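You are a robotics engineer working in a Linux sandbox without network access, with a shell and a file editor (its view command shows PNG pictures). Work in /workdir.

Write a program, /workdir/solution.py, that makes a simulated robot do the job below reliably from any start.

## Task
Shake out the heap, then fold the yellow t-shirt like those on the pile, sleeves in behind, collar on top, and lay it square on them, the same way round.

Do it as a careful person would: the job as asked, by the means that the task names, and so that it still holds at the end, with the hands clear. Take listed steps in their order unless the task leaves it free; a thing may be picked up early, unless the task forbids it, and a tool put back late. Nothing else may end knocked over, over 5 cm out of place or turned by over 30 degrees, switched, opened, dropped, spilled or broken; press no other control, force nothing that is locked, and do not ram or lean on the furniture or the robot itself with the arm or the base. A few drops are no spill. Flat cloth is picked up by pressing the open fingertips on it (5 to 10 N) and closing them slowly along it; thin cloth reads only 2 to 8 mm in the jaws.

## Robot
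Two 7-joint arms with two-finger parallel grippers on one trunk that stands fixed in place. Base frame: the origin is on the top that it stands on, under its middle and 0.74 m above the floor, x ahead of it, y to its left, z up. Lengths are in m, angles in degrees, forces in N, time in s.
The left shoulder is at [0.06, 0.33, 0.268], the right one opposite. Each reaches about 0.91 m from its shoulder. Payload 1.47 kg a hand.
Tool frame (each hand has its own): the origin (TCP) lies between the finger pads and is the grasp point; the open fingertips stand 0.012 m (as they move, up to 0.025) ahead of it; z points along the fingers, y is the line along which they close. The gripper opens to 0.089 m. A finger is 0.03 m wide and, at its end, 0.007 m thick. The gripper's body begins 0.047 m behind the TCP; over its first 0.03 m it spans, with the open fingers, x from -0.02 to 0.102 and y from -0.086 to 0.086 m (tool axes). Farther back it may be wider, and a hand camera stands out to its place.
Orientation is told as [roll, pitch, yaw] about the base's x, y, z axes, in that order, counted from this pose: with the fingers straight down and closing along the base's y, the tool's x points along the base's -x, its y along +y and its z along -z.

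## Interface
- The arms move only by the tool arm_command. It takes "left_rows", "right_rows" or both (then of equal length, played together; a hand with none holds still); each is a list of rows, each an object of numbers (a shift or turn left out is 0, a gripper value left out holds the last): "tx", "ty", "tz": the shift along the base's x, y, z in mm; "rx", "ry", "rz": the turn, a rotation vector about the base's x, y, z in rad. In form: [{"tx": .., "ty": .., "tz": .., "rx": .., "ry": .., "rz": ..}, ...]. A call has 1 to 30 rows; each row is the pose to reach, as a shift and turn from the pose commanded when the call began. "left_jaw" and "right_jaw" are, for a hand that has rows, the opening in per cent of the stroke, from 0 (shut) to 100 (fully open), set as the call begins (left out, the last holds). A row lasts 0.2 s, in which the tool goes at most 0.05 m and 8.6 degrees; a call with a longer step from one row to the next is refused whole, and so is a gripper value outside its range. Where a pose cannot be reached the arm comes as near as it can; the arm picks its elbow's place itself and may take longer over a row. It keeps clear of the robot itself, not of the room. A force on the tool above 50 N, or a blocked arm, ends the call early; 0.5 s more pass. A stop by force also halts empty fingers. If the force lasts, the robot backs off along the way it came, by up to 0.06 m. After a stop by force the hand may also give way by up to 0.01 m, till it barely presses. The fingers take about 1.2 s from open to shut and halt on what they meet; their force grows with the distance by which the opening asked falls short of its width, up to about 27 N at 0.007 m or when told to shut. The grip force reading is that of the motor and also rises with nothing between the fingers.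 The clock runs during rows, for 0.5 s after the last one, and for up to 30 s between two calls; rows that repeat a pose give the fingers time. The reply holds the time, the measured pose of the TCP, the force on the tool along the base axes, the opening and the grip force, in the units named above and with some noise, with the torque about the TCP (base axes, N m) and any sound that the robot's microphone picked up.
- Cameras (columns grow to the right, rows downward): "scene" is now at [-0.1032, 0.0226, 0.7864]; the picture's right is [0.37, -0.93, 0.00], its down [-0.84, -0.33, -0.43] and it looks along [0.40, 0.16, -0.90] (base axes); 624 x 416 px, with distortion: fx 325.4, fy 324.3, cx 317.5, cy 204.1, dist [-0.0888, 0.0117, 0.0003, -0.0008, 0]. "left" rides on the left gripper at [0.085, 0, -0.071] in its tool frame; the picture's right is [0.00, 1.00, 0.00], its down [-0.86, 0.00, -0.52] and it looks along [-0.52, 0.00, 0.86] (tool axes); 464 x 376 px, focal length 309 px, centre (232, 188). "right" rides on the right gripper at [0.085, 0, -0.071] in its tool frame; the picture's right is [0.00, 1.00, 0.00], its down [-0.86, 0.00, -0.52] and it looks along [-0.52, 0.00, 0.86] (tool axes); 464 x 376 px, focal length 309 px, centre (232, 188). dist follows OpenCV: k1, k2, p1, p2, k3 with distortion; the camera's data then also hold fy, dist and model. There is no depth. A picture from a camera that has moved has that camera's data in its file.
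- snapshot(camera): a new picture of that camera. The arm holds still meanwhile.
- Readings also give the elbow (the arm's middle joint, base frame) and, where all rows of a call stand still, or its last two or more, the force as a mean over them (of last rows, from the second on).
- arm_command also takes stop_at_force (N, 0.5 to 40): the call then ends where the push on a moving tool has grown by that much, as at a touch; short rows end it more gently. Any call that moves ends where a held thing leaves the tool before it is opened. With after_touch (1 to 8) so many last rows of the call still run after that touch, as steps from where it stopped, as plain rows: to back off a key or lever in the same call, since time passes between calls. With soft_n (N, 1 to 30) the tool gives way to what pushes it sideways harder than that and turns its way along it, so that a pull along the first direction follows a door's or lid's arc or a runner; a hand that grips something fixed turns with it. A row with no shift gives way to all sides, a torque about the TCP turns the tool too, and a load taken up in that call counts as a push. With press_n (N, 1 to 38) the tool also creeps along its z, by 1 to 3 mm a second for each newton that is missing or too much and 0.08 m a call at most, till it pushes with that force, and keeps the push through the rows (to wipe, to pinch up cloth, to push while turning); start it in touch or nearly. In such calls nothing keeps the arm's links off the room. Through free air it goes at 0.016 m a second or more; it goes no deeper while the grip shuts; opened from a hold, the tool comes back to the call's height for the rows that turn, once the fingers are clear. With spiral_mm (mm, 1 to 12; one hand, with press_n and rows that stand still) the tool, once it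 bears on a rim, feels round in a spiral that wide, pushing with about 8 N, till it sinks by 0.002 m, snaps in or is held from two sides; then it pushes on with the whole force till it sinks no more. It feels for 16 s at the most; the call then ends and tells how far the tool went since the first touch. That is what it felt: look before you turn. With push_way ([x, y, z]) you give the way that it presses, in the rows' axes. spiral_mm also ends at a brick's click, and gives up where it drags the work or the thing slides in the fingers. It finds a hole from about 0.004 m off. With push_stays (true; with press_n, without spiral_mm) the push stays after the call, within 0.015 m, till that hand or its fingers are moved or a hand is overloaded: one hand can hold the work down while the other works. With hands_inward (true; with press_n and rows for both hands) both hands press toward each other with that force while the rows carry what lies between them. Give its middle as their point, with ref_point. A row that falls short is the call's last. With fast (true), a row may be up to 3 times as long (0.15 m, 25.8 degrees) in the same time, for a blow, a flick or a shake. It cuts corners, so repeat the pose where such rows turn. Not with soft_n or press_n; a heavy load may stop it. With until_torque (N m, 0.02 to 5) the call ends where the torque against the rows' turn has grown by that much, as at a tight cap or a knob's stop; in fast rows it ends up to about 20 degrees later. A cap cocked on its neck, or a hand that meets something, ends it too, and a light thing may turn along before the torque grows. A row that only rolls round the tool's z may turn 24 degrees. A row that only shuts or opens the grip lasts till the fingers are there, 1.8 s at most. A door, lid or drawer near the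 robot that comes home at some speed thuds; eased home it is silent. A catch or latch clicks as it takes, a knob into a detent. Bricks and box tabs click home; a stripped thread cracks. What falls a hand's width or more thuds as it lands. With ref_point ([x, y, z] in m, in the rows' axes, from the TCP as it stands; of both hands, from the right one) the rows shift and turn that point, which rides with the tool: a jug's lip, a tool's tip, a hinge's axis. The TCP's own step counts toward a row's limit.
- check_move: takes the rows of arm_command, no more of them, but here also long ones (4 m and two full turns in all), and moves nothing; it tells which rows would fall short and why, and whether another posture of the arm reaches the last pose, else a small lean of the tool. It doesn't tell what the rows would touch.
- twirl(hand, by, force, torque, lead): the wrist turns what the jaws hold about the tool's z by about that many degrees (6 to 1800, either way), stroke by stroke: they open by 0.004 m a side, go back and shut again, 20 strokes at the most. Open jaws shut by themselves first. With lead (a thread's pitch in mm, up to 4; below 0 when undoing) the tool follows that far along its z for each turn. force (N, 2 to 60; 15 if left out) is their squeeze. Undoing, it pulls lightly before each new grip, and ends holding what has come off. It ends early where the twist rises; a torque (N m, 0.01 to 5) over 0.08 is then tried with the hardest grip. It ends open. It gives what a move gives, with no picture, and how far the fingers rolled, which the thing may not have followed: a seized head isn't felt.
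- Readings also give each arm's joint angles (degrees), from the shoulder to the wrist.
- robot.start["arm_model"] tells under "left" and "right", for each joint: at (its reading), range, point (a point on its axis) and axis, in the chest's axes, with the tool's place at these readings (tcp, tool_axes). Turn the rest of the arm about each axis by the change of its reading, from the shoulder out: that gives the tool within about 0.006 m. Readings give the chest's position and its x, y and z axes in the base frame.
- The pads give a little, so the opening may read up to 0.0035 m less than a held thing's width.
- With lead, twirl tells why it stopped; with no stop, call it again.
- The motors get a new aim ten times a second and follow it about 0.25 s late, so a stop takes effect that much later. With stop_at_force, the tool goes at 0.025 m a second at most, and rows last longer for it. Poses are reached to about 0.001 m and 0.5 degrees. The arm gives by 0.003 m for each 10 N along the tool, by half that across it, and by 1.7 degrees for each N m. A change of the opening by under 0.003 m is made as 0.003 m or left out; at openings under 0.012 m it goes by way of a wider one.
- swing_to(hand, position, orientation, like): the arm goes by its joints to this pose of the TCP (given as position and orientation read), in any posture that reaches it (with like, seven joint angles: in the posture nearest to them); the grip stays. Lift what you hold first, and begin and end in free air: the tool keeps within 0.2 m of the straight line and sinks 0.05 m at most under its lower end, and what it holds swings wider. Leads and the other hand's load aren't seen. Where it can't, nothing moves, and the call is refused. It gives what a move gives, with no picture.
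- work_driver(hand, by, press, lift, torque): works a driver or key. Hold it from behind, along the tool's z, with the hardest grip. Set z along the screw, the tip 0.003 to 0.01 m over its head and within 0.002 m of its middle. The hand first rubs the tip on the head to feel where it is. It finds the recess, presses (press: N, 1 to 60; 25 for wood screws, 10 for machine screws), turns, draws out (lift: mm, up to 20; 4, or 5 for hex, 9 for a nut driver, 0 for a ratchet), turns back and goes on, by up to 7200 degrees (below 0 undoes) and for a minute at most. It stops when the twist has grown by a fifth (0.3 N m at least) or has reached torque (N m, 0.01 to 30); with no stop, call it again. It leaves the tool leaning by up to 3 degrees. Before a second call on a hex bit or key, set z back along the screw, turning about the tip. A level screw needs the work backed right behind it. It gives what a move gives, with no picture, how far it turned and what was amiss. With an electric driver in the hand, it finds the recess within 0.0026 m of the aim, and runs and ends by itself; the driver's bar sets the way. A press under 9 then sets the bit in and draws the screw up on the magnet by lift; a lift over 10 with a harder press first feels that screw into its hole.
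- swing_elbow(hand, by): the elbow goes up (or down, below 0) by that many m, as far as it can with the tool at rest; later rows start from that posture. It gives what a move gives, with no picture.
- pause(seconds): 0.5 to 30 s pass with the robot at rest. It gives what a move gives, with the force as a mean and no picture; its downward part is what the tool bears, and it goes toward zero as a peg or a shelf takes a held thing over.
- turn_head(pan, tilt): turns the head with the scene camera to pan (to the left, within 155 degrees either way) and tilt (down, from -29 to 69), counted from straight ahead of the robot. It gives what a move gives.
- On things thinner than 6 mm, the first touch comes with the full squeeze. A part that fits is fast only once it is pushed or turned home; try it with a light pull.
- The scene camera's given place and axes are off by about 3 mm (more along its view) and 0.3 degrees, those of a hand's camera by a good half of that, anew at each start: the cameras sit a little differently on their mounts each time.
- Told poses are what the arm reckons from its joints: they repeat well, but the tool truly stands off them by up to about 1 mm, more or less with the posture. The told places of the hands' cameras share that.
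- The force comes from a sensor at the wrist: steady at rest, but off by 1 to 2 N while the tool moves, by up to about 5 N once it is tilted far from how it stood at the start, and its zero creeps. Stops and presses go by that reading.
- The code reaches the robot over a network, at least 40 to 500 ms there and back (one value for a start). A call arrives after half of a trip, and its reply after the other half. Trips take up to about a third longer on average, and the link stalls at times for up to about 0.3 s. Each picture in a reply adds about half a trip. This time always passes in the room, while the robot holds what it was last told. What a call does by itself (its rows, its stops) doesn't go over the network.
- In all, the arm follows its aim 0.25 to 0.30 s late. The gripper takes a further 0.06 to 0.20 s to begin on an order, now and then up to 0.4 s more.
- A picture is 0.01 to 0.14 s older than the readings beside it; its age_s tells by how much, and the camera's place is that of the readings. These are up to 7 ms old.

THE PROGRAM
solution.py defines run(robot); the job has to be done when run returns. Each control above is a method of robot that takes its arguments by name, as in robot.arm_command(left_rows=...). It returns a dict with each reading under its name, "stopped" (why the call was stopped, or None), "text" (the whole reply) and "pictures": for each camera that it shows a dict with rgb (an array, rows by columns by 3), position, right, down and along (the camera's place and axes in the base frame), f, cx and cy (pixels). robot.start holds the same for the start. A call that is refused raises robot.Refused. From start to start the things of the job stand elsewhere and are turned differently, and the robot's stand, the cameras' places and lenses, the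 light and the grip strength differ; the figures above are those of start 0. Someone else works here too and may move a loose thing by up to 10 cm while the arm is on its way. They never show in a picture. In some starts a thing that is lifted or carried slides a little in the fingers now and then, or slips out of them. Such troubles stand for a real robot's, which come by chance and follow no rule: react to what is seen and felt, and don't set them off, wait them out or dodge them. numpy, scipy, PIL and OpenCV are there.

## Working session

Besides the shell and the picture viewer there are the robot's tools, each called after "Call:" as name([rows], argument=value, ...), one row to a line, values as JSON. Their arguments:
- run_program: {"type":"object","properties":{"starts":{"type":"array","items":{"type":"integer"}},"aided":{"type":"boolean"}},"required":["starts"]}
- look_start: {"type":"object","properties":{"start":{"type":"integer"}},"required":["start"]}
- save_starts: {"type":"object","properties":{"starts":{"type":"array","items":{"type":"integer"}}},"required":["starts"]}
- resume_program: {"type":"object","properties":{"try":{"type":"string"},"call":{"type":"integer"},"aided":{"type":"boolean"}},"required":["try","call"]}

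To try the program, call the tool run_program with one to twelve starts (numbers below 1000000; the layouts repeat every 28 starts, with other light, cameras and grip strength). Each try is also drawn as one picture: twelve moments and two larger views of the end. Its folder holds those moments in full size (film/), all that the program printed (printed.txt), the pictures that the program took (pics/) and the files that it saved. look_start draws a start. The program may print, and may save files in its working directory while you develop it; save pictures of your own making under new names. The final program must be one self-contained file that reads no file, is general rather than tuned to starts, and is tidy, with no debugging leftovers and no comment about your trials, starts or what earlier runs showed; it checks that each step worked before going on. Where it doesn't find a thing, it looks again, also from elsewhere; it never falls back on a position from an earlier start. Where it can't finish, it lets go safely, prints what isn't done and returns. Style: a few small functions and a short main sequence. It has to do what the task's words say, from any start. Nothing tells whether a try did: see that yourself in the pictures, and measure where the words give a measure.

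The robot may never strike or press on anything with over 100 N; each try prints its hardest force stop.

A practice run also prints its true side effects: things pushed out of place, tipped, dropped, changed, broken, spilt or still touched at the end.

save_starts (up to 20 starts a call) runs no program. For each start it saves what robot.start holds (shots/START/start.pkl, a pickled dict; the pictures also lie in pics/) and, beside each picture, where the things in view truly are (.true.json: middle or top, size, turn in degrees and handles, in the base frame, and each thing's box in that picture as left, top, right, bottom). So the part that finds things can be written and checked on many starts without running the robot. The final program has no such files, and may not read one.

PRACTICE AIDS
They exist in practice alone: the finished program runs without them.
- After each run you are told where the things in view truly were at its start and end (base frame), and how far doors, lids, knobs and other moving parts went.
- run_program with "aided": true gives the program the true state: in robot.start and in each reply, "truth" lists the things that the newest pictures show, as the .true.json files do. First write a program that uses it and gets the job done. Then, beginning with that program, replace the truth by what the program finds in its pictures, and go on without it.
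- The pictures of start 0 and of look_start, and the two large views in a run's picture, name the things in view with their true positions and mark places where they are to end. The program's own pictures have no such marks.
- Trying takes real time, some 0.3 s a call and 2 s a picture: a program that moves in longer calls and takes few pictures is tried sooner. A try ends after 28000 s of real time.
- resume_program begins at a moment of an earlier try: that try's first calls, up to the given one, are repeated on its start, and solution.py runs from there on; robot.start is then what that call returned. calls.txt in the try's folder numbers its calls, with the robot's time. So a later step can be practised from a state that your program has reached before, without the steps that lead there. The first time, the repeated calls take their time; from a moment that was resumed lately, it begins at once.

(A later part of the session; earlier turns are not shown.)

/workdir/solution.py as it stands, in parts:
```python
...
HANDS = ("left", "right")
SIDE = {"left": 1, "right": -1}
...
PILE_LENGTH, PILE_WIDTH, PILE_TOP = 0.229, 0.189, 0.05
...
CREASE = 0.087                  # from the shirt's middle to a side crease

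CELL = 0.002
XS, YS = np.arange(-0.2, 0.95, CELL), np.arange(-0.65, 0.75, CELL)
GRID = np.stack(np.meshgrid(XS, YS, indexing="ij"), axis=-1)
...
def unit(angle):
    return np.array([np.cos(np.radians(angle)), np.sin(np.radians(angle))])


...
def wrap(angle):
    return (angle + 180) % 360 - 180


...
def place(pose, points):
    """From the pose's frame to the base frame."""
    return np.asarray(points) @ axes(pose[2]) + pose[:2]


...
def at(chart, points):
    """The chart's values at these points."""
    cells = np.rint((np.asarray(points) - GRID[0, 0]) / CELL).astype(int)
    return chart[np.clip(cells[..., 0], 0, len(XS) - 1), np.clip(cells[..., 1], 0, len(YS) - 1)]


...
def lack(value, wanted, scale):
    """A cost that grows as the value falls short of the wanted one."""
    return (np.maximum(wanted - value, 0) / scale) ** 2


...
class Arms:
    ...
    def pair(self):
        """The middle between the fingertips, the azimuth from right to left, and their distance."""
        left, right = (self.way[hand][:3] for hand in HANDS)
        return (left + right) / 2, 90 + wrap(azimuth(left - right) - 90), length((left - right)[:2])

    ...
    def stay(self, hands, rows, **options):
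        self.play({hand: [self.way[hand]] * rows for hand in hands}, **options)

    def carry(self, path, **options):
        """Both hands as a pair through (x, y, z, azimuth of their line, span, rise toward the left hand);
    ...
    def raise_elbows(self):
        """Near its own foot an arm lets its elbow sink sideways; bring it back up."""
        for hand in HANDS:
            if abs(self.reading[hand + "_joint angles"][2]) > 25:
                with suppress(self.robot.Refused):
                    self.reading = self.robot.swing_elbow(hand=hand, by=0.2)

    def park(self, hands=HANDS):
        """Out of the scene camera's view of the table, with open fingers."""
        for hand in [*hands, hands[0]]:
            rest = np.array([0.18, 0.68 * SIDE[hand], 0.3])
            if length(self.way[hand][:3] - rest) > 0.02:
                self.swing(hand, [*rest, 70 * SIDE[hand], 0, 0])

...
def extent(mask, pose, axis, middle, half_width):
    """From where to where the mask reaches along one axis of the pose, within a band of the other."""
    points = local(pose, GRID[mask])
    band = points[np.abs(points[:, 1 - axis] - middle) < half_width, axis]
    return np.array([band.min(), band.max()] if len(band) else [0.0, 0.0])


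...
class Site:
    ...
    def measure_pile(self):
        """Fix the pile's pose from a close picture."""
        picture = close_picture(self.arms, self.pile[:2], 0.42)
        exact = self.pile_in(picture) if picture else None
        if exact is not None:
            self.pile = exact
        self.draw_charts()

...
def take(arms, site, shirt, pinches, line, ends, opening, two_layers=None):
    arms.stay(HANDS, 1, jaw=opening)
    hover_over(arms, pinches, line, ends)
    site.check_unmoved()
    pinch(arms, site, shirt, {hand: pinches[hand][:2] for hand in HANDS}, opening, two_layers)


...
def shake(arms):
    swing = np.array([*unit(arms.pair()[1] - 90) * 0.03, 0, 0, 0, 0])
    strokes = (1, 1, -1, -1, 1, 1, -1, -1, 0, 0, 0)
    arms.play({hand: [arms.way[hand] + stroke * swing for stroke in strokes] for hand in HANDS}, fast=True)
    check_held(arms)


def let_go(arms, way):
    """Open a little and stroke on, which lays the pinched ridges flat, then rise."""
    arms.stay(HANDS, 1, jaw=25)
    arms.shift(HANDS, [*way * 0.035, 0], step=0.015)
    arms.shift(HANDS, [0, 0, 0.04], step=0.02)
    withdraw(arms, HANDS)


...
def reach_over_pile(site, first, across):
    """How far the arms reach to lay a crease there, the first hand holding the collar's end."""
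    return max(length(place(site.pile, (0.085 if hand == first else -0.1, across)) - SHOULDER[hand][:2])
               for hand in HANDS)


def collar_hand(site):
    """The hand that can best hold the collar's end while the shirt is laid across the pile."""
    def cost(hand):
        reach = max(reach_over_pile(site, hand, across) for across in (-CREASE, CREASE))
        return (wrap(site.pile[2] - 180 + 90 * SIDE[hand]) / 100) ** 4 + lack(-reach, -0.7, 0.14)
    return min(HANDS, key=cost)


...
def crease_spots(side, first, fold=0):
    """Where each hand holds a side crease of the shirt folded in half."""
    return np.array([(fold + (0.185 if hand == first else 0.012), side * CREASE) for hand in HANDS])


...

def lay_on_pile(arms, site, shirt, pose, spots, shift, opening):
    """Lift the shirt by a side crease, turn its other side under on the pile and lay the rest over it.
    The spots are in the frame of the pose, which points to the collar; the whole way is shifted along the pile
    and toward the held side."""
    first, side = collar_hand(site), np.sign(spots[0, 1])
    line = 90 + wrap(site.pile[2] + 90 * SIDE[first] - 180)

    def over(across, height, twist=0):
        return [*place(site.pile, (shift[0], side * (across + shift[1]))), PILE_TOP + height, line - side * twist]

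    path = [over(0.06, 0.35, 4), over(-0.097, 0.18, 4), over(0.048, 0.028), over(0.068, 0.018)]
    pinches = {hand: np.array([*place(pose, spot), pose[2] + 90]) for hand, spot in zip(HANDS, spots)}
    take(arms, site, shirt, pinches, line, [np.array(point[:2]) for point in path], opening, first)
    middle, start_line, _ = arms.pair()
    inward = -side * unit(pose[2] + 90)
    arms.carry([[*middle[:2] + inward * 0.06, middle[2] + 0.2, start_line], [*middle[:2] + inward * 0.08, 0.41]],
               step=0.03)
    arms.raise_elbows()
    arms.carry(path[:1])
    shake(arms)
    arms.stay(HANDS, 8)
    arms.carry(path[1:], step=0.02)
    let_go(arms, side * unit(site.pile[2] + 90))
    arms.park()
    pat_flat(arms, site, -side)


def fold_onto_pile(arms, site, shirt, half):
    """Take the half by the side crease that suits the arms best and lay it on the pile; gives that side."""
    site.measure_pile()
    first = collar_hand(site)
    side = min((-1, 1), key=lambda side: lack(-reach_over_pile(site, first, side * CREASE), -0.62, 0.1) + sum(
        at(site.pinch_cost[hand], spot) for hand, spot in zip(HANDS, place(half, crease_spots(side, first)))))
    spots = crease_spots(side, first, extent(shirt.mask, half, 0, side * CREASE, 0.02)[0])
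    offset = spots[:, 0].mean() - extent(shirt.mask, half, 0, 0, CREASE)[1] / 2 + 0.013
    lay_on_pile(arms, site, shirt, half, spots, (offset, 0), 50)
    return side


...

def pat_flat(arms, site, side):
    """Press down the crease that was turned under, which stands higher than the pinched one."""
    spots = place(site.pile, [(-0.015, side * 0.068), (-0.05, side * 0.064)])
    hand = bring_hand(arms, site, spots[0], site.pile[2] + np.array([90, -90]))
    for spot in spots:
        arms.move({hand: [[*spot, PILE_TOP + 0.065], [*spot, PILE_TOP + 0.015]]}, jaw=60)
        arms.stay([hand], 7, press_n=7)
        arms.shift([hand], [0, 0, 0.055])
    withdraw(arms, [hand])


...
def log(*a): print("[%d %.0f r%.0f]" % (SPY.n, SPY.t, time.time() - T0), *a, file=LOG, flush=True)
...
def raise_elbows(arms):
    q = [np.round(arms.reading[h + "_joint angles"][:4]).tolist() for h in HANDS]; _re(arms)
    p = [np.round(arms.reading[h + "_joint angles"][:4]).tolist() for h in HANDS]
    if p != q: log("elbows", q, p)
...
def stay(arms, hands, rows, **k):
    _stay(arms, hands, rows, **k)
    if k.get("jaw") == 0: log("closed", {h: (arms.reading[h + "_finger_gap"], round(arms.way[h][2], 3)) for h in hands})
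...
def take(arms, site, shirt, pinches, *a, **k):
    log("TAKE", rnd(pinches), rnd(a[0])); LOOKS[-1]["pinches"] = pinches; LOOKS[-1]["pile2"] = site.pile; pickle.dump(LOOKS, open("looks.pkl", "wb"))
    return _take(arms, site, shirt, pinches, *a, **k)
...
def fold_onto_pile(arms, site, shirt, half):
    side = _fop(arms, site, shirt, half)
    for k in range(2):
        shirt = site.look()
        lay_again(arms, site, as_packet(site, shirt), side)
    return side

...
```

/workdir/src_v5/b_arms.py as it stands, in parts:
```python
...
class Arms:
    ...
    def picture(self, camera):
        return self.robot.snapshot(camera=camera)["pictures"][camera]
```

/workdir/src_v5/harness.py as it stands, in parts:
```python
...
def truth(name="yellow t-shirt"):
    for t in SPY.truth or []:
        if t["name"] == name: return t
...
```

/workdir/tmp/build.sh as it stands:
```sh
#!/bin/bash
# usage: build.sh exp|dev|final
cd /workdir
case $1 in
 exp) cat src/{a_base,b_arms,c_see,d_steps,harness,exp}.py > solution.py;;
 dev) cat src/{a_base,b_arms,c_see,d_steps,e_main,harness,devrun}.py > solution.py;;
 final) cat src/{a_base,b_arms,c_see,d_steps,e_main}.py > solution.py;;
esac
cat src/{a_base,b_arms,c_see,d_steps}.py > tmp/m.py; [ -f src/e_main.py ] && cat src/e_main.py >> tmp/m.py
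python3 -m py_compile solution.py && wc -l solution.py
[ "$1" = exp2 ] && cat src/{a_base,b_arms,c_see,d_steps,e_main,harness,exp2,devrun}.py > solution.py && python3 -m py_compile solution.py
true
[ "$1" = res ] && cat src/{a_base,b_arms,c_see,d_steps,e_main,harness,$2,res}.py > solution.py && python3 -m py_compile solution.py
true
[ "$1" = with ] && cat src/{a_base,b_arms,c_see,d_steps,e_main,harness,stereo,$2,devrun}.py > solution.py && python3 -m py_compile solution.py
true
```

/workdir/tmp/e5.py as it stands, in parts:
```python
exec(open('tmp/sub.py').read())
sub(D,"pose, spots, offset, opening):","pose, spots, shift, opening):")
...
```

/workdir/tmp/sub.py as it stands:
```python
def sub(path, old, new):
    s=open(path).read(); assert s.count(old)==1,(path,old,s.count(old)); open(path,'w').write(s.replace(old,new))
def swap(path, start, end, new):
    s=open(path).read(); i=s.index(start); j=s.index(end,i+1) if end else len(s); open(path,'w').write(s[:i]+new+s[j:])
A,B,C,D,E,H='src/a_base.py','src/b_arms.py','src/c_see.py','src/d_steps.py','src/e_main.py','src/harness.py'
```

View /workdir/tmp/a.png

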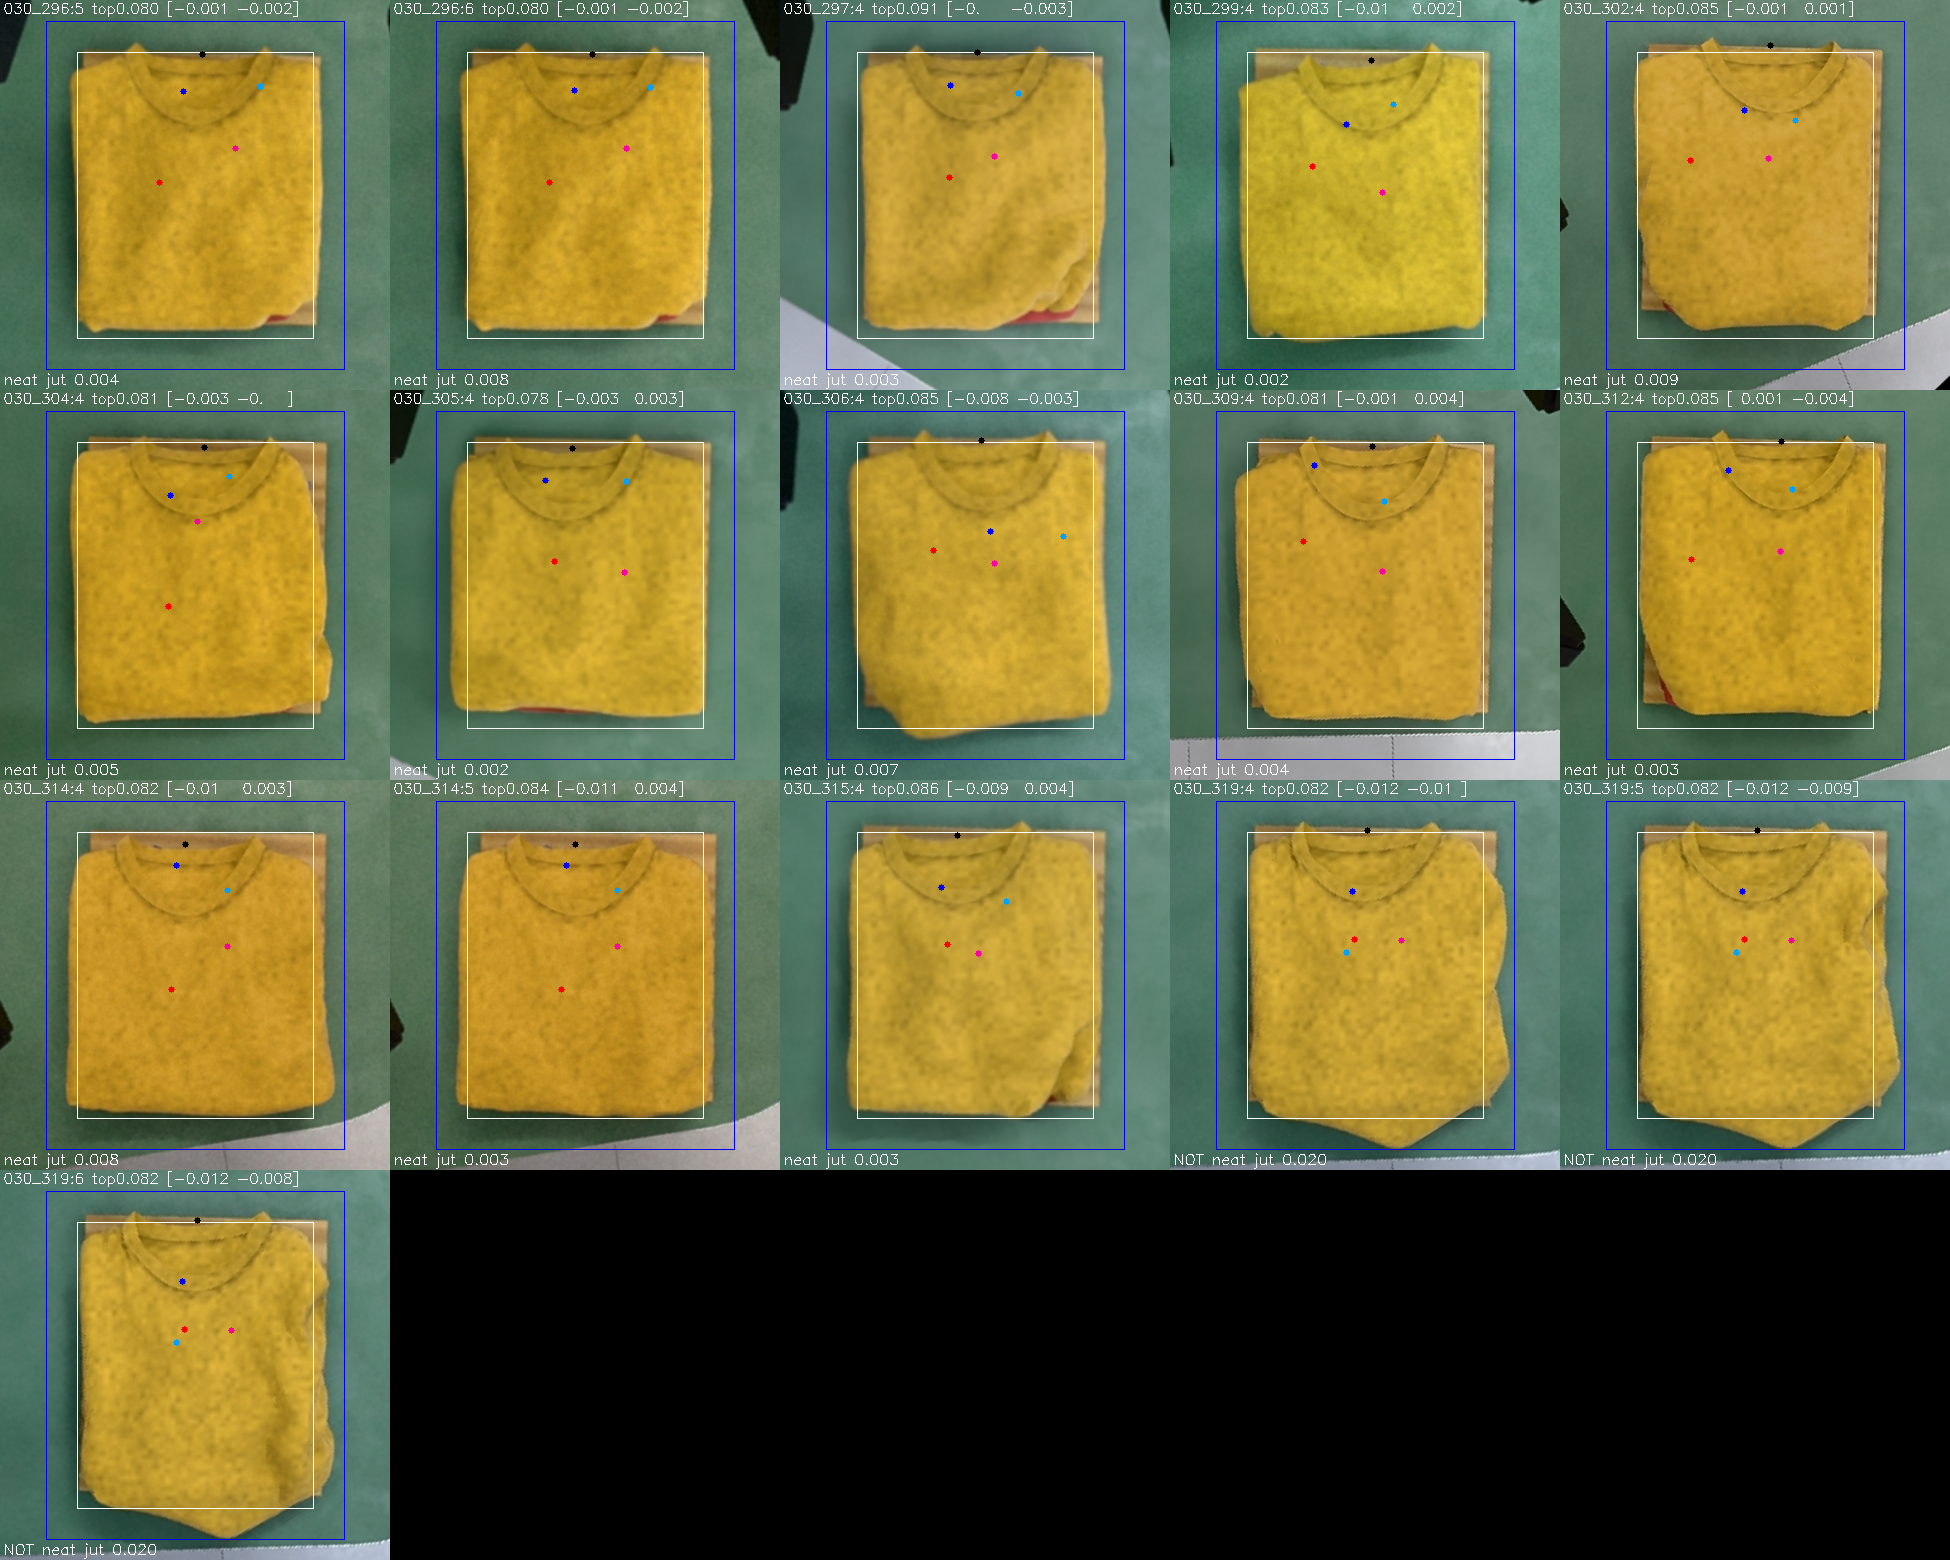

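```bash
cd /workdir && cat > tmp/e6.py <<'EOF'
exec(open('tmp/sub.py').read())
swap(D,'def lay_on_pile(','def pat_flat(','''def lay_on_pile(arms, site, shirt, half):
    """Lift the half by a side crease, turn its other side under on the pile and lay the rest over it."""
    site.measure_pile()
    first = collar_hand(site)
    side = min((-1, 1), key=lambda side: lack(-reach_over_pile(site, first, side * CREASE), -0.62, 0.1) + sum(
        at(site.pinch_cost[hand], spot) for hand, spot in zip(HANDS, place(half, crease_spots(side, first)))))
    spots = crease_spots(side, first, extent(shirt.mask, half, 0, side * CREASE, 0.02)[0])
    along = spots[:, 0].mean() - extent(shirt.mask, half, 0, 0, CREASE)[1] / 2 + 0.013
    line = 90 + wrap(site.pile[2] + 90 * SIDE[first] - 180)
    path = [[*place(site.pile, (along, side * across)), PILE_TOP + height, line - side * twist]
            for across, height, twist in WAY_OVER_PILE]
    pinches = {hand: np.array([*place(half, spot), half[2] + 90]) for hand, spot in zip(HANDS, spots)}
    take(arms, site, shirt, pinches, line, [np.array(point[:2]) for point in path], 50, first)
    middle, start_line, _ = arms.pair()
    inward = -side * unit(half[2] + 90)
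    arms.carry([[*middle[:2] + inward * 0.06, middle[2] + 0.2, start_line], [*middle[:2] + inward * 0.08, 0.41]],
               step=0.03)
    arms.raise_elbows()
    arms.carry(path[:1])
    shake(arms)
    arms.stay(HANDS, 8)
    arms.carry(path[1:], step=0.02)
    let_go(arms, side * unit(site.pile[2] + 90))
    arms.park()
    pat_flat(arms, site, -side)


''')
sub(E,'fold_onto_pile(arms','lay_on_pile(arms')
sub(A,'''
CELL = 0.002''','''WAY_OVER_PILE = [(0.06, 0.35, 4), (-0.097, 0.18, 4), (0.048, 0.028, 0), (0.068, 0.018, 0)]   # across, height, twist

CELL = 0.002''')
EOF
python3 tmp/e6.py
cat > src/exp5.py <<'EOF'
WAY_OVER_PILE = [[(0.06, 0.35, 4), (-0.097, 0.18, 4), (-0.035, 0.148, 3), (0.01, 0.105, 2), (0.042, 0.057, 1), (0.056, 0.028, 0), (0.068, 0.018, 0)],
                 [(0.06, 0.35, 4), (-0.097, 0.18, 4), (-0.031, 0.16, 3), (0.023, 0.12, 2), (0.056, 0.064, 1), (0.068, 0.018, 0)]][START % 2]
_sq = square_up
def square_up(arms, site, shirt):
    r = _sq(arms, site, shirt); log("SQUARE", r); return True
EOF
bash tmp/build.sh with exp5; wc -l solution.py; cat tmp/fake.py | head -40
```

```text
1145 solution.py
1125 solution.py
import pickle, json, sys, runpy, numpy as np, os
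from scipy.spatial.transform import Rotation as Rot
class Fake:
    class Refused(Exception): pass
    def __init__(s,i):
        s.start=pickle.load(open(f'/workdir/shots/{i}/start.pkl','rb')); s.start['truth']=json.load(open(f'/workdir/shots/{i}/pics/000_scene.true.json'))['things']; s.cur=dict(s.start); s.cur['text']=''; s.cur['stopped']=None
    def arm_command(s,**k):
        c=dict(s.cur)
        for h in('left','right'):
            rows=k.get(h+'_rows')
            if not rows: continue
            assert len(rows)<=30
            A=np.array([[r.get(n,0) for n in('tx','ty','tz','rx','ry','rz')] for r in [{}]+rows]); f=3 if k.get('fast') else 1
            assert np.linalg.norm(np.diff(A[:,:3],axis=0),axis=1).max()<=50*f
            R=Rot.from_rotvec(A[:,3:]); assert np.degrees((R[1:]*R[:-1].inv()).magnitude()).max()<=8.6*f, np.degrees((R[1:]*R[:-1].inv()).magnitude())
            c[h+'_position']=list(np.array(c[h+'_position'])+A[-1,:3]/1000)
            c[h+'_orientation']=list((R[-1]*Rot.from_euler('xyz',c[h+'_orientation'],degrees=True)).as_euler('xyz',degrees=True)); n=len(rows); q=list(c[h+'_joint angles']); sg=1 if h=='left' else -1; p=c[h+'_position']; ph=np.degrees(np.arctan2(p[1]-0.33*sg,p[0]-0.06)); q[6]=sg*((c[h+'_orientation'][2]+180-ph+180)%360-180); c[h+'_joint angles']=q
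            if k.get(h+'_jaw') is not None: c[h+'_finger_gap']=max(0.003,k[h+'_jaw']*0.00089)
        c['time_s']+=0.2*n+0.7; s.cur=c; return c
    def swing_to(s,hand,position,orientation,like):
        c=dict(s.cur); c[hand+'_position']=position; c[hand+'_orientation']=orientation; c[hand+'_joint angles']=like; s.cur=c; return c
    def snapshot(s,camera): return dict(pictures={c:s.start['pictures']['scene'] for c in ('scene','left','right')},truth=s.start['truth'],text='')
    def check_move(s,**k): return dict(text='every row is in reach')
    def swing_elbow(s,**k): return s.cur
    def pause(s,**k): return s.cur
    def turn_head(s,**k): return s.cur
os.chdir('/tmp'); runpy.run_path('/workdir/solution.py')['run'](Fake(int(sys.argv[1])))
```

Call:
run_program(starts=[340,341,342,343,344,345,346,347,348,349,350,351], aided=true)

```text
start 340: the program ran to its end; ended at 279 s after 134 calls; force stops 0; side effects: none; picture: runs/033_start340/film.png
truly, at the start (base frame, m): yellow t-shirt middle [0.184, 0.061, 0.028], its own corners (two of the hem, then the upper outer ends) [[0.225, 0.01, 0.002], [0.253, 0.097, 0.002], [0.244, 0.137, 0.001], [0.172, -0.032, 0.001]], the middle of its top edge [0.115, 0.136, 0.002], 20% lying open; folded red t-shirt middle [0.481, 0.177, 0.039], turned 25.0 degrees; folded blue t-shirt middle [0.483, 0.187, 0.018], turned 23.0 degrees; bamboo board middle [0.482, 0.184, 0.004], turned 24.0 degrees
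truly, at the end (base frame, m): yellow t-shirt middle [0.489, 0.179, 0.062], its own corners (two of the hem, then the upper outer ends) [[0.438, 0.249, 0.051], [0.502, 0.246, 0.056], [0.449, 0.189, 0.059], [0.489, 0.198, 0.051]], the middle of its top edge [0.446, 0.292, 0.049], 30% lying open
Done: the shirt lies folded on the pile.

start 341: the program ran to its end; ended at 279 s after 131 calls; force stops 0; side effects: none; picture: runs/033_start341/film.png
truly, at the start (base frame, m): yellow t-shirt middle [0.505, 0.079, 0.028], its own corners (two of the hem, then the upper outer ends) [[0.563, 0.049, 0.002], [0.552, 0.14, 0.002], [0.528, 0.173, 0.001], [0.532, -0.011, 0.001]], the middle of its top edge [0.411, 0.119, 0.002], 20% lying open; folded red t-shirt middle [0.482, 0.331, 0.039], turned 117.0 degrees; folded blue t-shirt middle [0.47, 0.336, 0.018], turned 114.0 degrees; bamboo board middle [0.475, 0.331, 0.004], turned 115.0 degrees
truly, at the end (base frame, m): yellow t-shirt middle [0.489, 0.32, 0.059], its own corners (two of the hem, then the upper outer ends) [[0.426, 0.248, 0.051], [0.38, 0.325, 0.051], [0.49, 0.299, 0.05], [0.461, 0.294, 0.051]], the middle of its top edge [0.384, 0.276, 0.052], 31% lying open
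Done: the shirt lies folded on the pile.

start 342: the program ran to its end; ended at 292 s after 121 calls; force stops 0; side effects: none; picture: runs/033_start342/film.png
truly, at the start (base frame, m): yellow t-shirt middle [0.331, 0.049, 0.028], its own corners (two of the hem, then the upper outer ends) [[0.357, -0.011, 0.002], [0.407, 0.066, 0.002], [0.408, 0.107, 0.001], [0.296, -0.037, 0.001]], the middle of its top edge [0.284, 0.139, 0.002], 20% lying open; folded red t-shirt middle [0.569, 0.199, 0.039], turned 36.0 degrees; folded blue t-shirt middle [0.573, 0.216, 0.018], turned 34.0 degrees; bamboo board middle [0.568, 0.206, 0.004], turned 35.0 degrees
truly, at the end (base frame, m): yellow t-shirt middle [0.568, 0.194, 0.061], its own corners (two of the hem, then the upper outer ends) [[0.487, 0.251, 0.051], [0.553, 0.287, 0.051], [0.538, 0.191, 0.051], [0.576, 0.237, 0.06]], the middle of its top edge [0.496, 0.283, 0.052], 30% lying open
Done: the shirt lies folded on the pile.

start 343: the program ran to its end; ended at 247 s after 120 calls; force stops 0; side effects: none; picture: runs/033_start343/film.png
truly, at the start (base frame, m): yellow t-shirt middle [0.327, 0.007, 0.028], its own corners (two of the hem, then the upper outer ends) [[0.361, -0.049, 0.002], [0.399, 0.035, 0.002], [0.394, 0.075, 0.005], [0.304, -0.083, 0.001]], the middle of its top edge [0.267, 0.09, 0.002], 20% lying open; folded red t-shirt middle [0.532, 0.112, 0.039], turned 55.0 degrees; folded blue t-shirt middle [0.522, 0.121, 0.018], turned 52.0 degrees; bamboo board middle [0.528, 0.118, 0.004], turned 54.0 degrees
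truly, at the end (base frame, m): yellow t-shirt middle [0.525, 0.099, 0.061], its own corners (two of the hem, then the upper outer ends) [[0.424, 0.116, 0.051], [0.474, 0.18, 0.051], [0.503, 0.108, 0.05], [0.521, 0.119, 0.056]], the middle of its top edge [0.435, 0.165, 0.051], 30% lying open
Done: the shirt lies folded on the pile.

start 344: the program ran to its end; ended at 330 s after 154 calls; force stops 0; side effects: none; picture: runs/033_start344/film.png
truly, at the start (base frame, m): yellow t-shirt middle [0.412, -0.04, 0.028], its own corners (two of the hem, then the upper outer ends) [[0.456, 0.008, 0.002], [0.365, 0.021, 0.002], [0.327, 0.006, 0.001], [0.505, -0.037, 0.001]], the middle of its top edge [0.349, -0.121, 0.002], 20% lying open; folded red t-shirt middle [0.248, 0.143, 0.039], turned 137.0 degrees; folded blue t-shirt middle [0.235, 0.14, 0.018], turned 134.0 degrees; bamboo board middle [0.241, 0.14, 0.004], turned 135.0 degrees
truly, at the end (base frame, m): yellow t-shirt middle [0.243, 0.151, 0.063], its own corners (two of the hem, then the upper outer ends) [[0.222, 0.06, 0.051], [0.166, 0.123, 0.054], [0.254, 0.106, 0.06], [0.217, 0.144, 0.05]], the middle of its top edge [0.151, 0.07, 0.041], 27% lying open
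Done: the shirt lies folded on the pile.

start 345: the program ran to its end; ended at 276 s after 142 calls; force stops 0; side effects: none; picture: runs/033_start345/film.png
truly, at the start (base frame, m): yellow t-shirt middle [0.416, -0.006, 0.028], its own corners (two of the hem, then the upper outer ends) [[0.481, -0.016, 0.002], [0.442, 0.067, 0.002], [0.408, 0.09, 0.001], [0.47, -0.082, 0.001]], the middle of its top edge [0.315, 0.002, 0.002], 20% lying open; folded red t-shirt middle [0.521, 0.239, 0.039], turned 74.0 degrees; folded blue t-shirt middle [0.514, 0.25, 0.018], turned 72.0 degrees; bamboo board middle [0.515, 0.244, 0.004], turned 73.0 degrees
truly, at the end (base frame, m): yellow t-shirt middle [0.527, 0.227, 0.061], its own corners (two of the hem, then the upper outer ends) [[0.445, 0.229, 0.051], [0.462, 0.301, 0.051], [0.528, 0.221, 0.051], [0.476, 0.22, 0.051]], the middle of its top edge [0.417, 0.263, 0.052], 31% lying open
Done: the shirt lies folded on the pile.

start 346: the program ran to its end; ended at 289 s after 144 calls; force stops 0; side effects: none; picture: runs/033_start346/film.png
truly, at the start (base frame, m): yellow t-shirt middle [0.162, 0.069, 0.028], its own corners (two of the hem, then the upper outer ends) [[0.192, 0.011, 0.002], [0.236, 0.091, 0.002], [0.235, 0.132, 0.001], [0.132, -0.019, 0.001]], the middle of its top edge [0.109, 0.156, 0.002], 20% lying open; folded red t-shirt middle [0.487, 0.258, 0.039], turned 54.0 degrees; folded blue t-shirt middle [0.478, 0.268, 0.018], turned 51.0 degrees; bamboo board middle [0.484, 0.265, 0.004], turned 52.0 degrees
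truly, at the end (base frame, m): yellow t-shirt middle [0.485, 0.247, 0.061], its own corners (two of the hem, then the upper outer ends) [[0.39, 0.271, 0.051], [0.439, 0.316, 0.051], [0.467, 0.24, 0.051], [0.479, 0.285, 0.062]], the middle of its top edge [0.385, 0.31, 0.051], 30% lying open
Done: the shirt lies folded on the pile.

start 347: the program ran to its end; ended at 284 s after 132 calls; force stops 0; side effects: none; picture: runs/033_start347/film.png
truly, at the start (base frame, m): yellow t-shirt middle [0.187, 0.007, 0.028], its own corners (two of the hem, then the upper outer ends) [[0.193, -0.058, 0.002], [0.264, -0.001, 0.002], [0.279, 0.038, 0.001], [0.126, -0.064, 0.001]], the middle of its top edge [0.17, 0.108, 0.002], 21% lying open; folded red t-shirt middle [0.528, 0.171, 0.039], turned 43.0 degrees; folded blue t-shirt middle [0.528, 0.186, 0.018], turned 41.0 degrees; bamboo board middle [0.526, 0.179, 0.004], turned 42.0 degrees
truly, at the end (base frame, m): yellow t-shirt middle [0.524, 0.157, 0.058], its own corners (two of the hem, then the upper outer ends) [[0.427, 0.191, 0.052], [0.501, 0.22, 0.052], [0.501, 0.155, 0.051], [0.506, 0.176, 0.054]], the middle of its top edge [0.445, 0.248, 0.051], 32% lying open
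Done: the shirt lies folded on the pile.

start 348: the program ran to its end; ended at 288 s after 133 calls; force stops 0; side effects: none; picture: runs/033_start348/film.png
truly, at the start (base frame, m): yellow t-shirt middle [0.288, 0.046, 0.028], its own corners (two of the hem, then the upper outer ends) [[0.34, 0.007, 0.002], [0.345, 0.099, 0.002], [0.326, 0.135, 0.001], [0.299, -0.046, 0.001]], the middle of its top edge [0.202, 0.102, 0.002], 21% lying open; folded red t-shirt middle [0.521, 0.14, 0.039], turned 43.0 degrees; folded blue t-shirt middle [0.521, 0.154, 0.018], turned 41.0 degrees; bamboo board middle [0.519, 0.147, 0.004], turned 42.0 degrees
truly, at the end (base frame, m): yellow t-shirt middle [0.517, 0.128, 0.063], its own corners (two of the hem, then the upper outer ends) [[0.472, 0.182, 0.051], [0.509, 0.254, 0.051], [0.54, 0.104, 0.051], [0.477, 0.17, 0.051]], the middle of its top edge [0.46, 0.22, 0.055], 29% lying open
Done: the shirt lies folded on the pile.

start 349: the program ran to its end; ended at 300 s after 134 calls; force stops 0; side effects: none; picture: runs/033_start349/film.png
truly, at the start (base frame, m): yellow t-shirt middle [0.161, 0.086, 0.028], its own corners (two of the hem, then the upper outer ends) [[0.182, 0.024, 0.002], [0.238, 0.097, 0.002], [0.243, 0.138, 0.001], [0.118, 0.004, 0.001]], the middle of its top edge [0.122, 0.181, 0.002], 21% lying open; folded red t-shirt middle [0.477, 0.183, 0.039], turned 46.0 degrees; folded blue t-shirt middle [0.475, 0.196, 0.018], turned 44.0 degrees; bamboo board middle [0.475, 0.19, 0.004], turned 45.0 degrees
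truly, at the end (base frame, m): yellow t-shirt middle [0.467, 0.163, 0.059], its own corners (two of the hem, then the upper outer ends) [[0.375, 0.187, 0.051], [0.441, 0.229, 0.051], [0.447, 0.175, 0.05], [0.452, 0.185, 0.06]], the middle of its top edge [0.378, 0.242, 0.051], 31% lying open
Done: the shirt lies folded on the pile.

start 350: the program ran to its end; ended at 275 s after 131 calls; force stops 0; side effects: none; picture: runs/033_start350/film.png
truly, at the start (base frame, m): yellow t-shirt middle [0.365, 0.04, 0.028], its own corners (two of the hem, then the upper outer ends) [[0.416, -0.001, 0.002], [0.424, 0.091, 0.002], [0.407, 0.128, 0.001], [0.373, -0.053, 0.001]], the middle of its top edge [0.281, 0.099, 0.002], 21% lying open; folded red t-shirt middle [0.597, 0.171, 0.039], turned 46.0 degrees; folded blue t-shirt middle [0.595, 0.184, 0.018], turned 43.0 degrees; bamboo board middle [0.595, 0.178, 0.004], turned 45.0 degrees
truly, at the end (base frame, m): yellow t-shirt middle [0.6, 0.16, 0.061], its own corners (two of the hem, then the upper outer ends) [[0.524, 0.205, 0.051], [0.582, 0.25, 0.051], [0.588, 0.166, 0.051], [0.587, 0.196, 0.054]], the middle of its top edge [0.508, 0.239, 0.051], 32% lying open
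Done: the shirt lies folded on the pile.

start 351: the program ran to its end; ended at 295 s after 131 calls; force stops 0; side effects: none; picture: runs/033_start351/film.png
truly, at the start (base frame, m): yellow t-shirt middle [0.321, 0.035, 0.028], its own corners (two of the hem, then the upper outer ends) [[0.338, -0.029, 0.002], [0.398, 0.04, 0.002], [0.406, 0.08, 0.001], [0.273, -0.045, 0.001]], the middle of its top edge [0.288, 0.131, 0.002], 21% lying open; folded red t-shirt middle [0.567, 0.201, 0.039], turned 53.0 degrees; folded blue t-shirt middle [0.559, 0.211, 0.018], turned 50.0 degrees; bamboo board middle [0.564, 0.208, 0.004], turned 52.0 degrees
truly, at the end (base frame, m): yellow t-shirt middle [0.563, 0.189, 0.061], its own corners (two of the hem, then the upper outer ends) [[0.483, 0.217, 0.051], [0.525, 0.252, 0.051], [0.558, 0.193, 0.051], [0.548, 0.23, 0.06]], the middle of its top edge [0.464, 0.257, 0.05], 31% lying open
Done: the shirt lies folded on the pile.
```

```bash
cd /workdir; python3 tmp/packets.py '033*'; grep -h -c SETBACK runs/033*/log.txt | tr '\n' ' '; grep SQUARE runs/033*/log.txt
```

```text
0 0 0 0 0 0 0 0 0 0 0 0 runs/033_start340/log.txt:[134 279 r1180] SQUARE True
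runs/033_start341/log.txt:[131 279 r1244] SQUARE True
runs/033_start342/log.txt:[121 291 r1321] SQUARE True
runs/033_start343/log.txt:[120 247 r1143] SQUARE True
runs/033_start344/log.txt:[154 330 r1408] SQUARE True
runs/033_start345/log.txt:[142 276 r1167] SQUARE True
runs/033_start346/log.txt:[144 289 r1209] SQUARE True
runs/033_start347/log.txt:[132 284 r1304] SQUARE True
runs/033_start348/log.txt:[133 288 r1262] SQUARE False
runs/033_start349/log.txt:[134 300 r1373] SQUARE False
runs/033_start350/log.txt:[131 275 r1218] SQUARE True
runs/033_start351/log.txt:[131 295 r1438] SQUARE True
```

View /workdir/tmp/a.png

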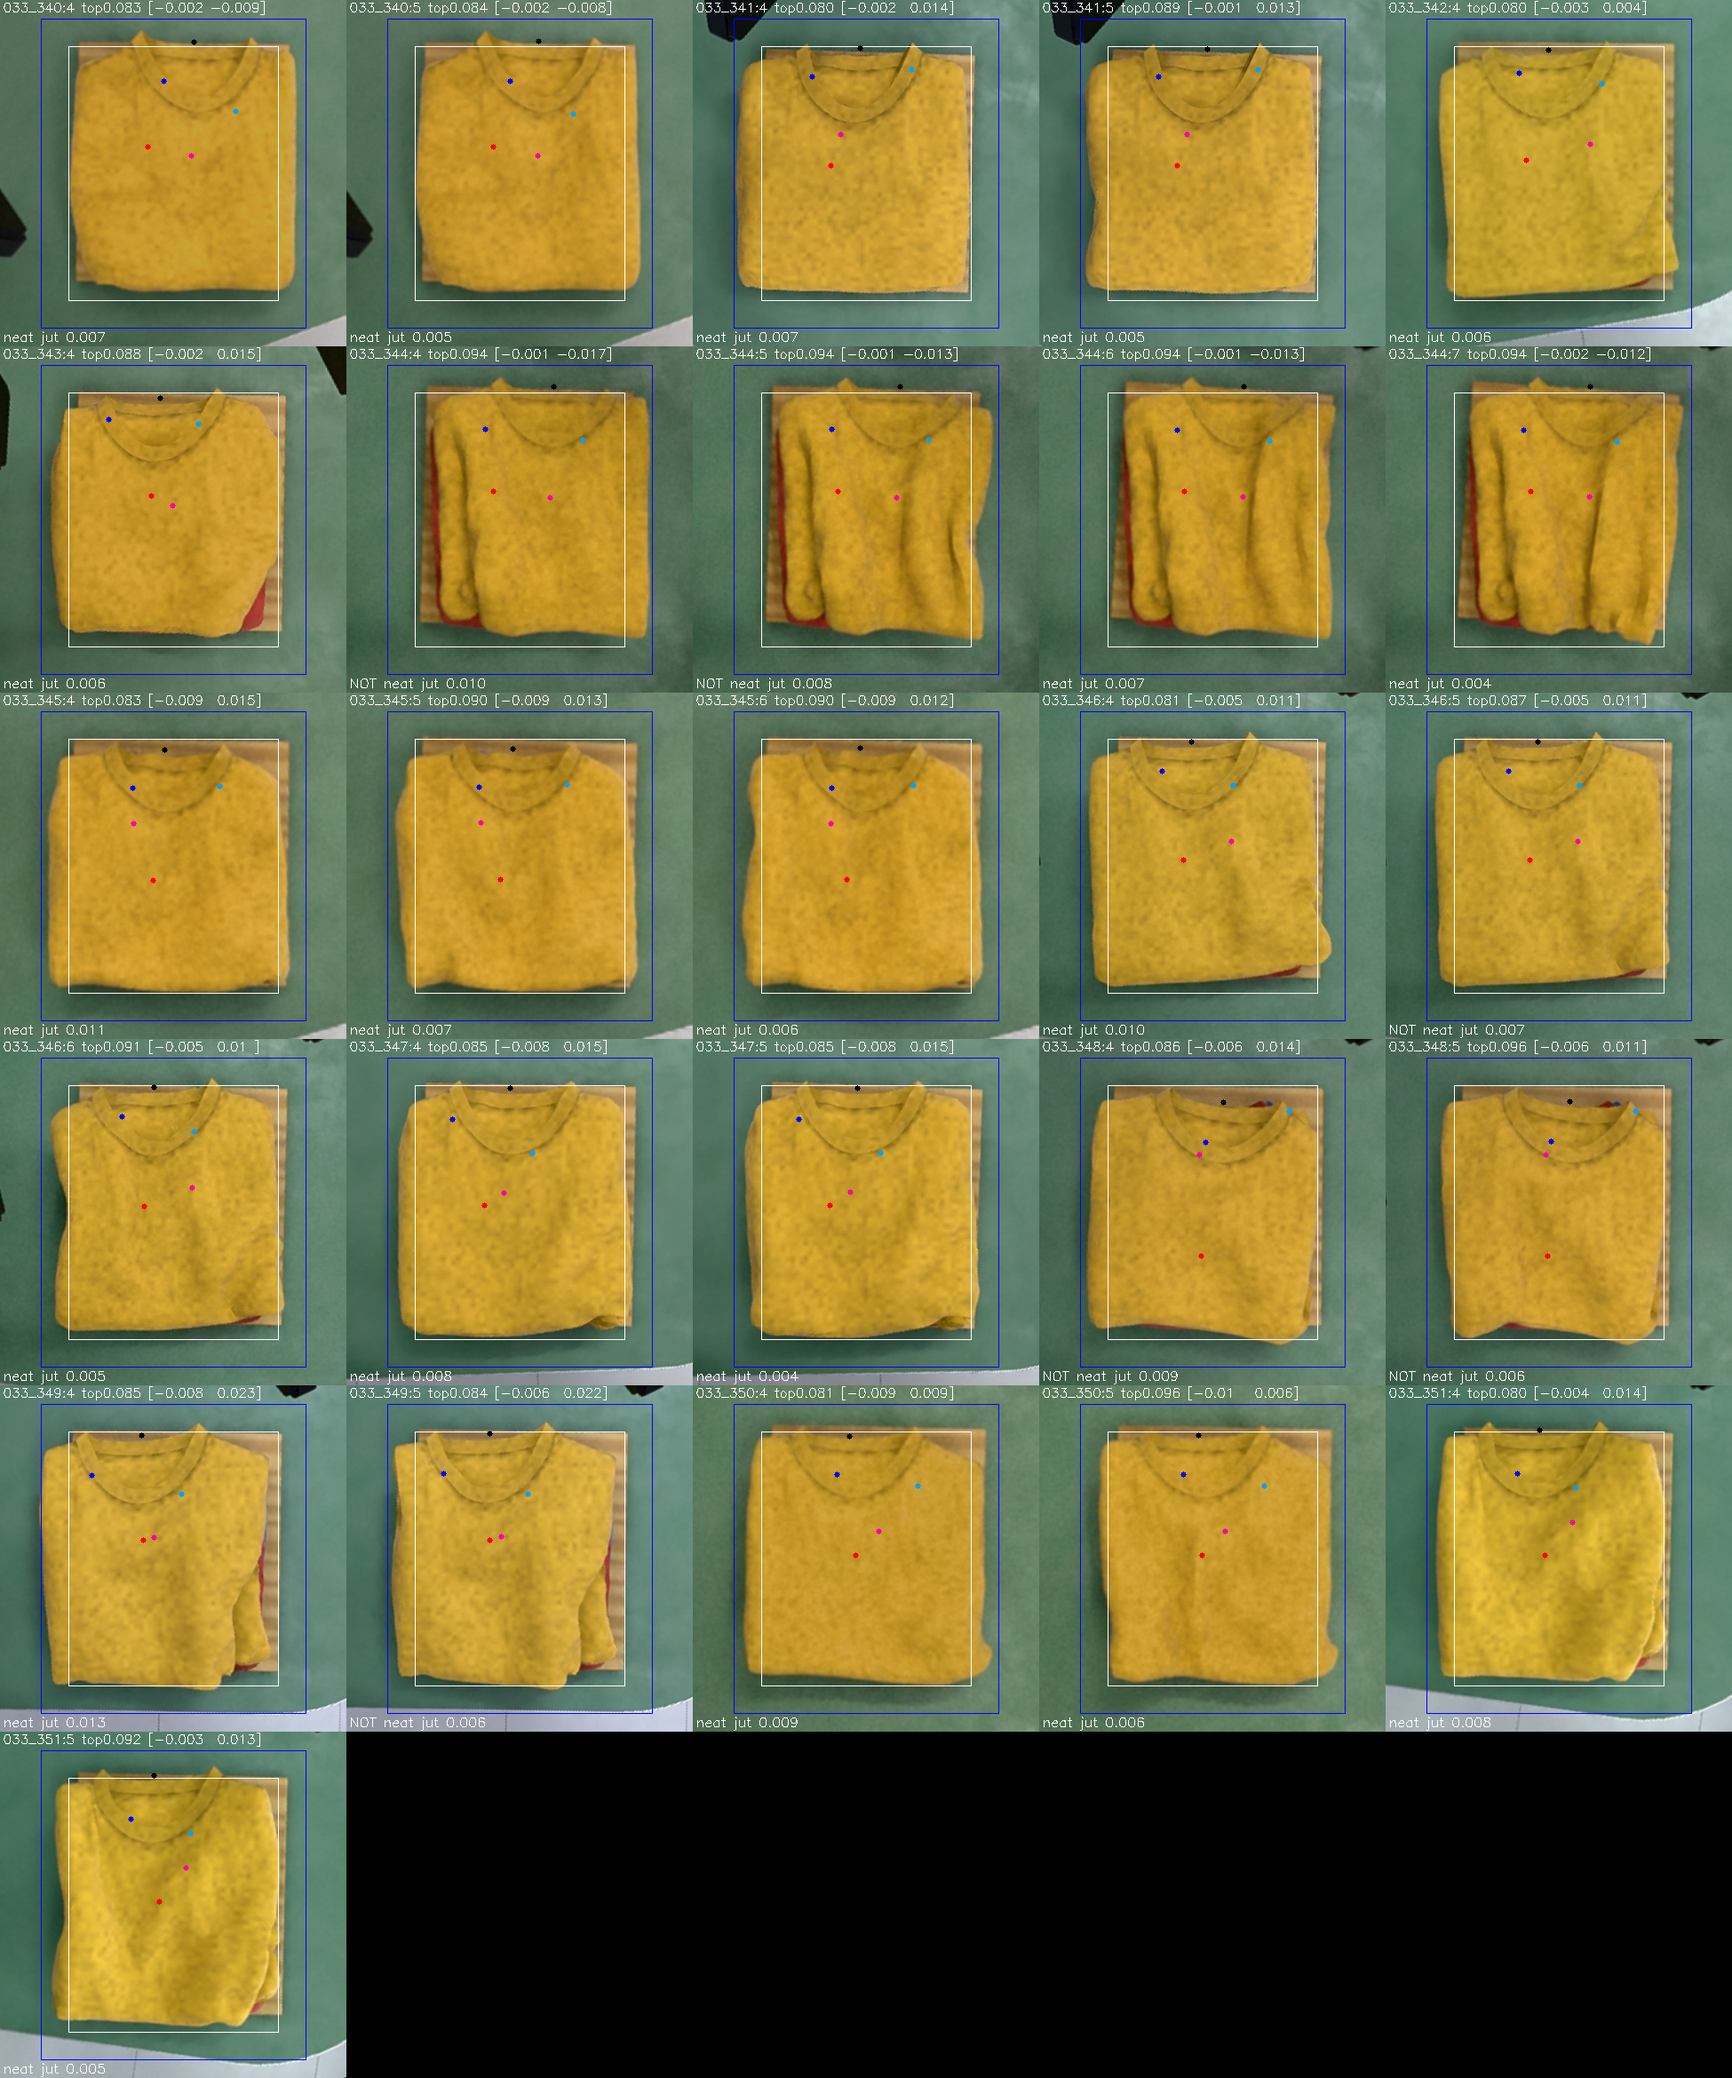

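```bash
cd /workdir && cat > src/exp6.py <<'EOF'
SHOTS = []
VARS = {
 "base": [(0.06, 0.35, 4), (-0.097, 0.18, 4), (0.012, 0.066, 1), (0.048, 0.028, 0), (0.068, 0.018, 0)],
 "drag": [(0.08, 0.33, 4), (0.03, 0.24, 4), (-0.13, 0.175, 4), (-0.097, 0.18, 4), (0.012, 0.066, 1), (0.048, 0.028, 0), (0.068, 0.018, 0)],
 "drag2": [(0.08, 0.33, 4), (0.02, 0.24, 4), (-0.105, 0.18, 4), (0.012, 0.066, 1), (0.048, 0.028, 0), (0.068, 0.018, 0)],
 "low": [(0.06, 0.35, 4), (-0.11, 0.165, 4), (-0.07, 0.16, 4), (0.012, 0.07, 1), (0.048, 0.028, 0), (0.068, 0.018, 0)],
}
def lay_on_pile(arms, site, shirt, half):
    site.measure_pile()
    first = collar_hand(site); other = [h for h in HANDS if h != first][0]
    side = min((-1, 1), key=lambda side: lack(-reach_over_pile(site, first, side * CREASE), -0.62, 0.1) + sum(
        at(site.pinch_cost[hand], spot) for hand, spot in zip(HANDS, place(half, crease_spots(side, first)))))
    spots = crease_spots(side, first, extent(shirt.mask, half, 0, side * CREASE, 0.02)[0])
    along = spots[:, 0].mean() - extent(shirt.mask, half, 0, 0, CREASE)[1] / 2 + 0.013
    line = 90 + wrap(site.pile[2] + 90 * SIDE[first] - 180)
    mk = lambda way: [[*place(site.pile, (along, side * across)), PILE_TOP + height, line - side * twist] for across, height, twist in way]
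    path = mk(VARS["base"])
    pinches = {hand: np.array([*place(half, spot), half[2] + 90]) for hand, spot in zip(HANDS, spots)}
    take(arms, site, shirt, pinches, line, [np.array(point[:2]) for point in path], 50, first)
    middle, start_line, _ = arms.pair()
    inward = -side * unit(half[2] + 90)
    arms.carry([[*middle[:2] + inward * 0.06, middle[2] + 0.2, start_line], [*middle[:2] + inward * 0.08, 0.41]], step=0.03)
    arms.raise_elbows()
    def shot(k, name, tag, hands):
        for h in hands:
            SHOTS.append(dict(k=k, name=name, tag=tag, hand="fold" if h == other else "collar", side=side, pile=site.pile, picture=dict(arms.picture(h)), way=dict(arms.way), truth=truth()))
        pickle.dump(SHOTS, open("shots.pkl", "wb"))
    order = ["base", "base", "drag", "drag2", "low"]; order = order[:1] + [order[1 + (i + START) % 4] for i in range(4)]
    for k, name in enumerate(order):
        path = mk(VARS[name])
        arms.carry(path[:1], step=0.03); shake(arms); arms.stay(HANDS, 8)
        if k == 0: shot(k, name, "hang", [other])
        arms.carry(path[1:-3], step=0.02); shot(k, name, "turn", [other])
        arms.carry(path[-3:-2], step=0.02); shot(k, name, "late", [other, first])
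        if k < len(order) - 1: arms.carry(mk([(-0.03, 0.2, 4)]), step=0.03)
    arms.carry(path[-2:], step=0.02)
    let_go(arms, side * unit(site.pile[2] + 90))
    arms.park()
    pat_flat(arms, site, -side)
def square_up(arms, site, shirt): return True
EOF
bash tmp/build.sh with exp6; python3 -c "print([(s,s%28) for s in range(352,380)])"
```

```text
1125 solution.py
[(352, 16), (353, 17), (354, 18), (355, 19), (356, 20), (357, 21), (358, 22), (359, 23), (360, 24), (361, 25), (362, 26), (363, 27), (364, 0), (365, 1), (366, 2), (367, 3), (368, 4), (369, 5), (370, 6), (371, 7), (372, 8), (373, 9), (374, 10), (375, 11), (376, 12), (377, 13), (378, 14), (379, 15)]
```

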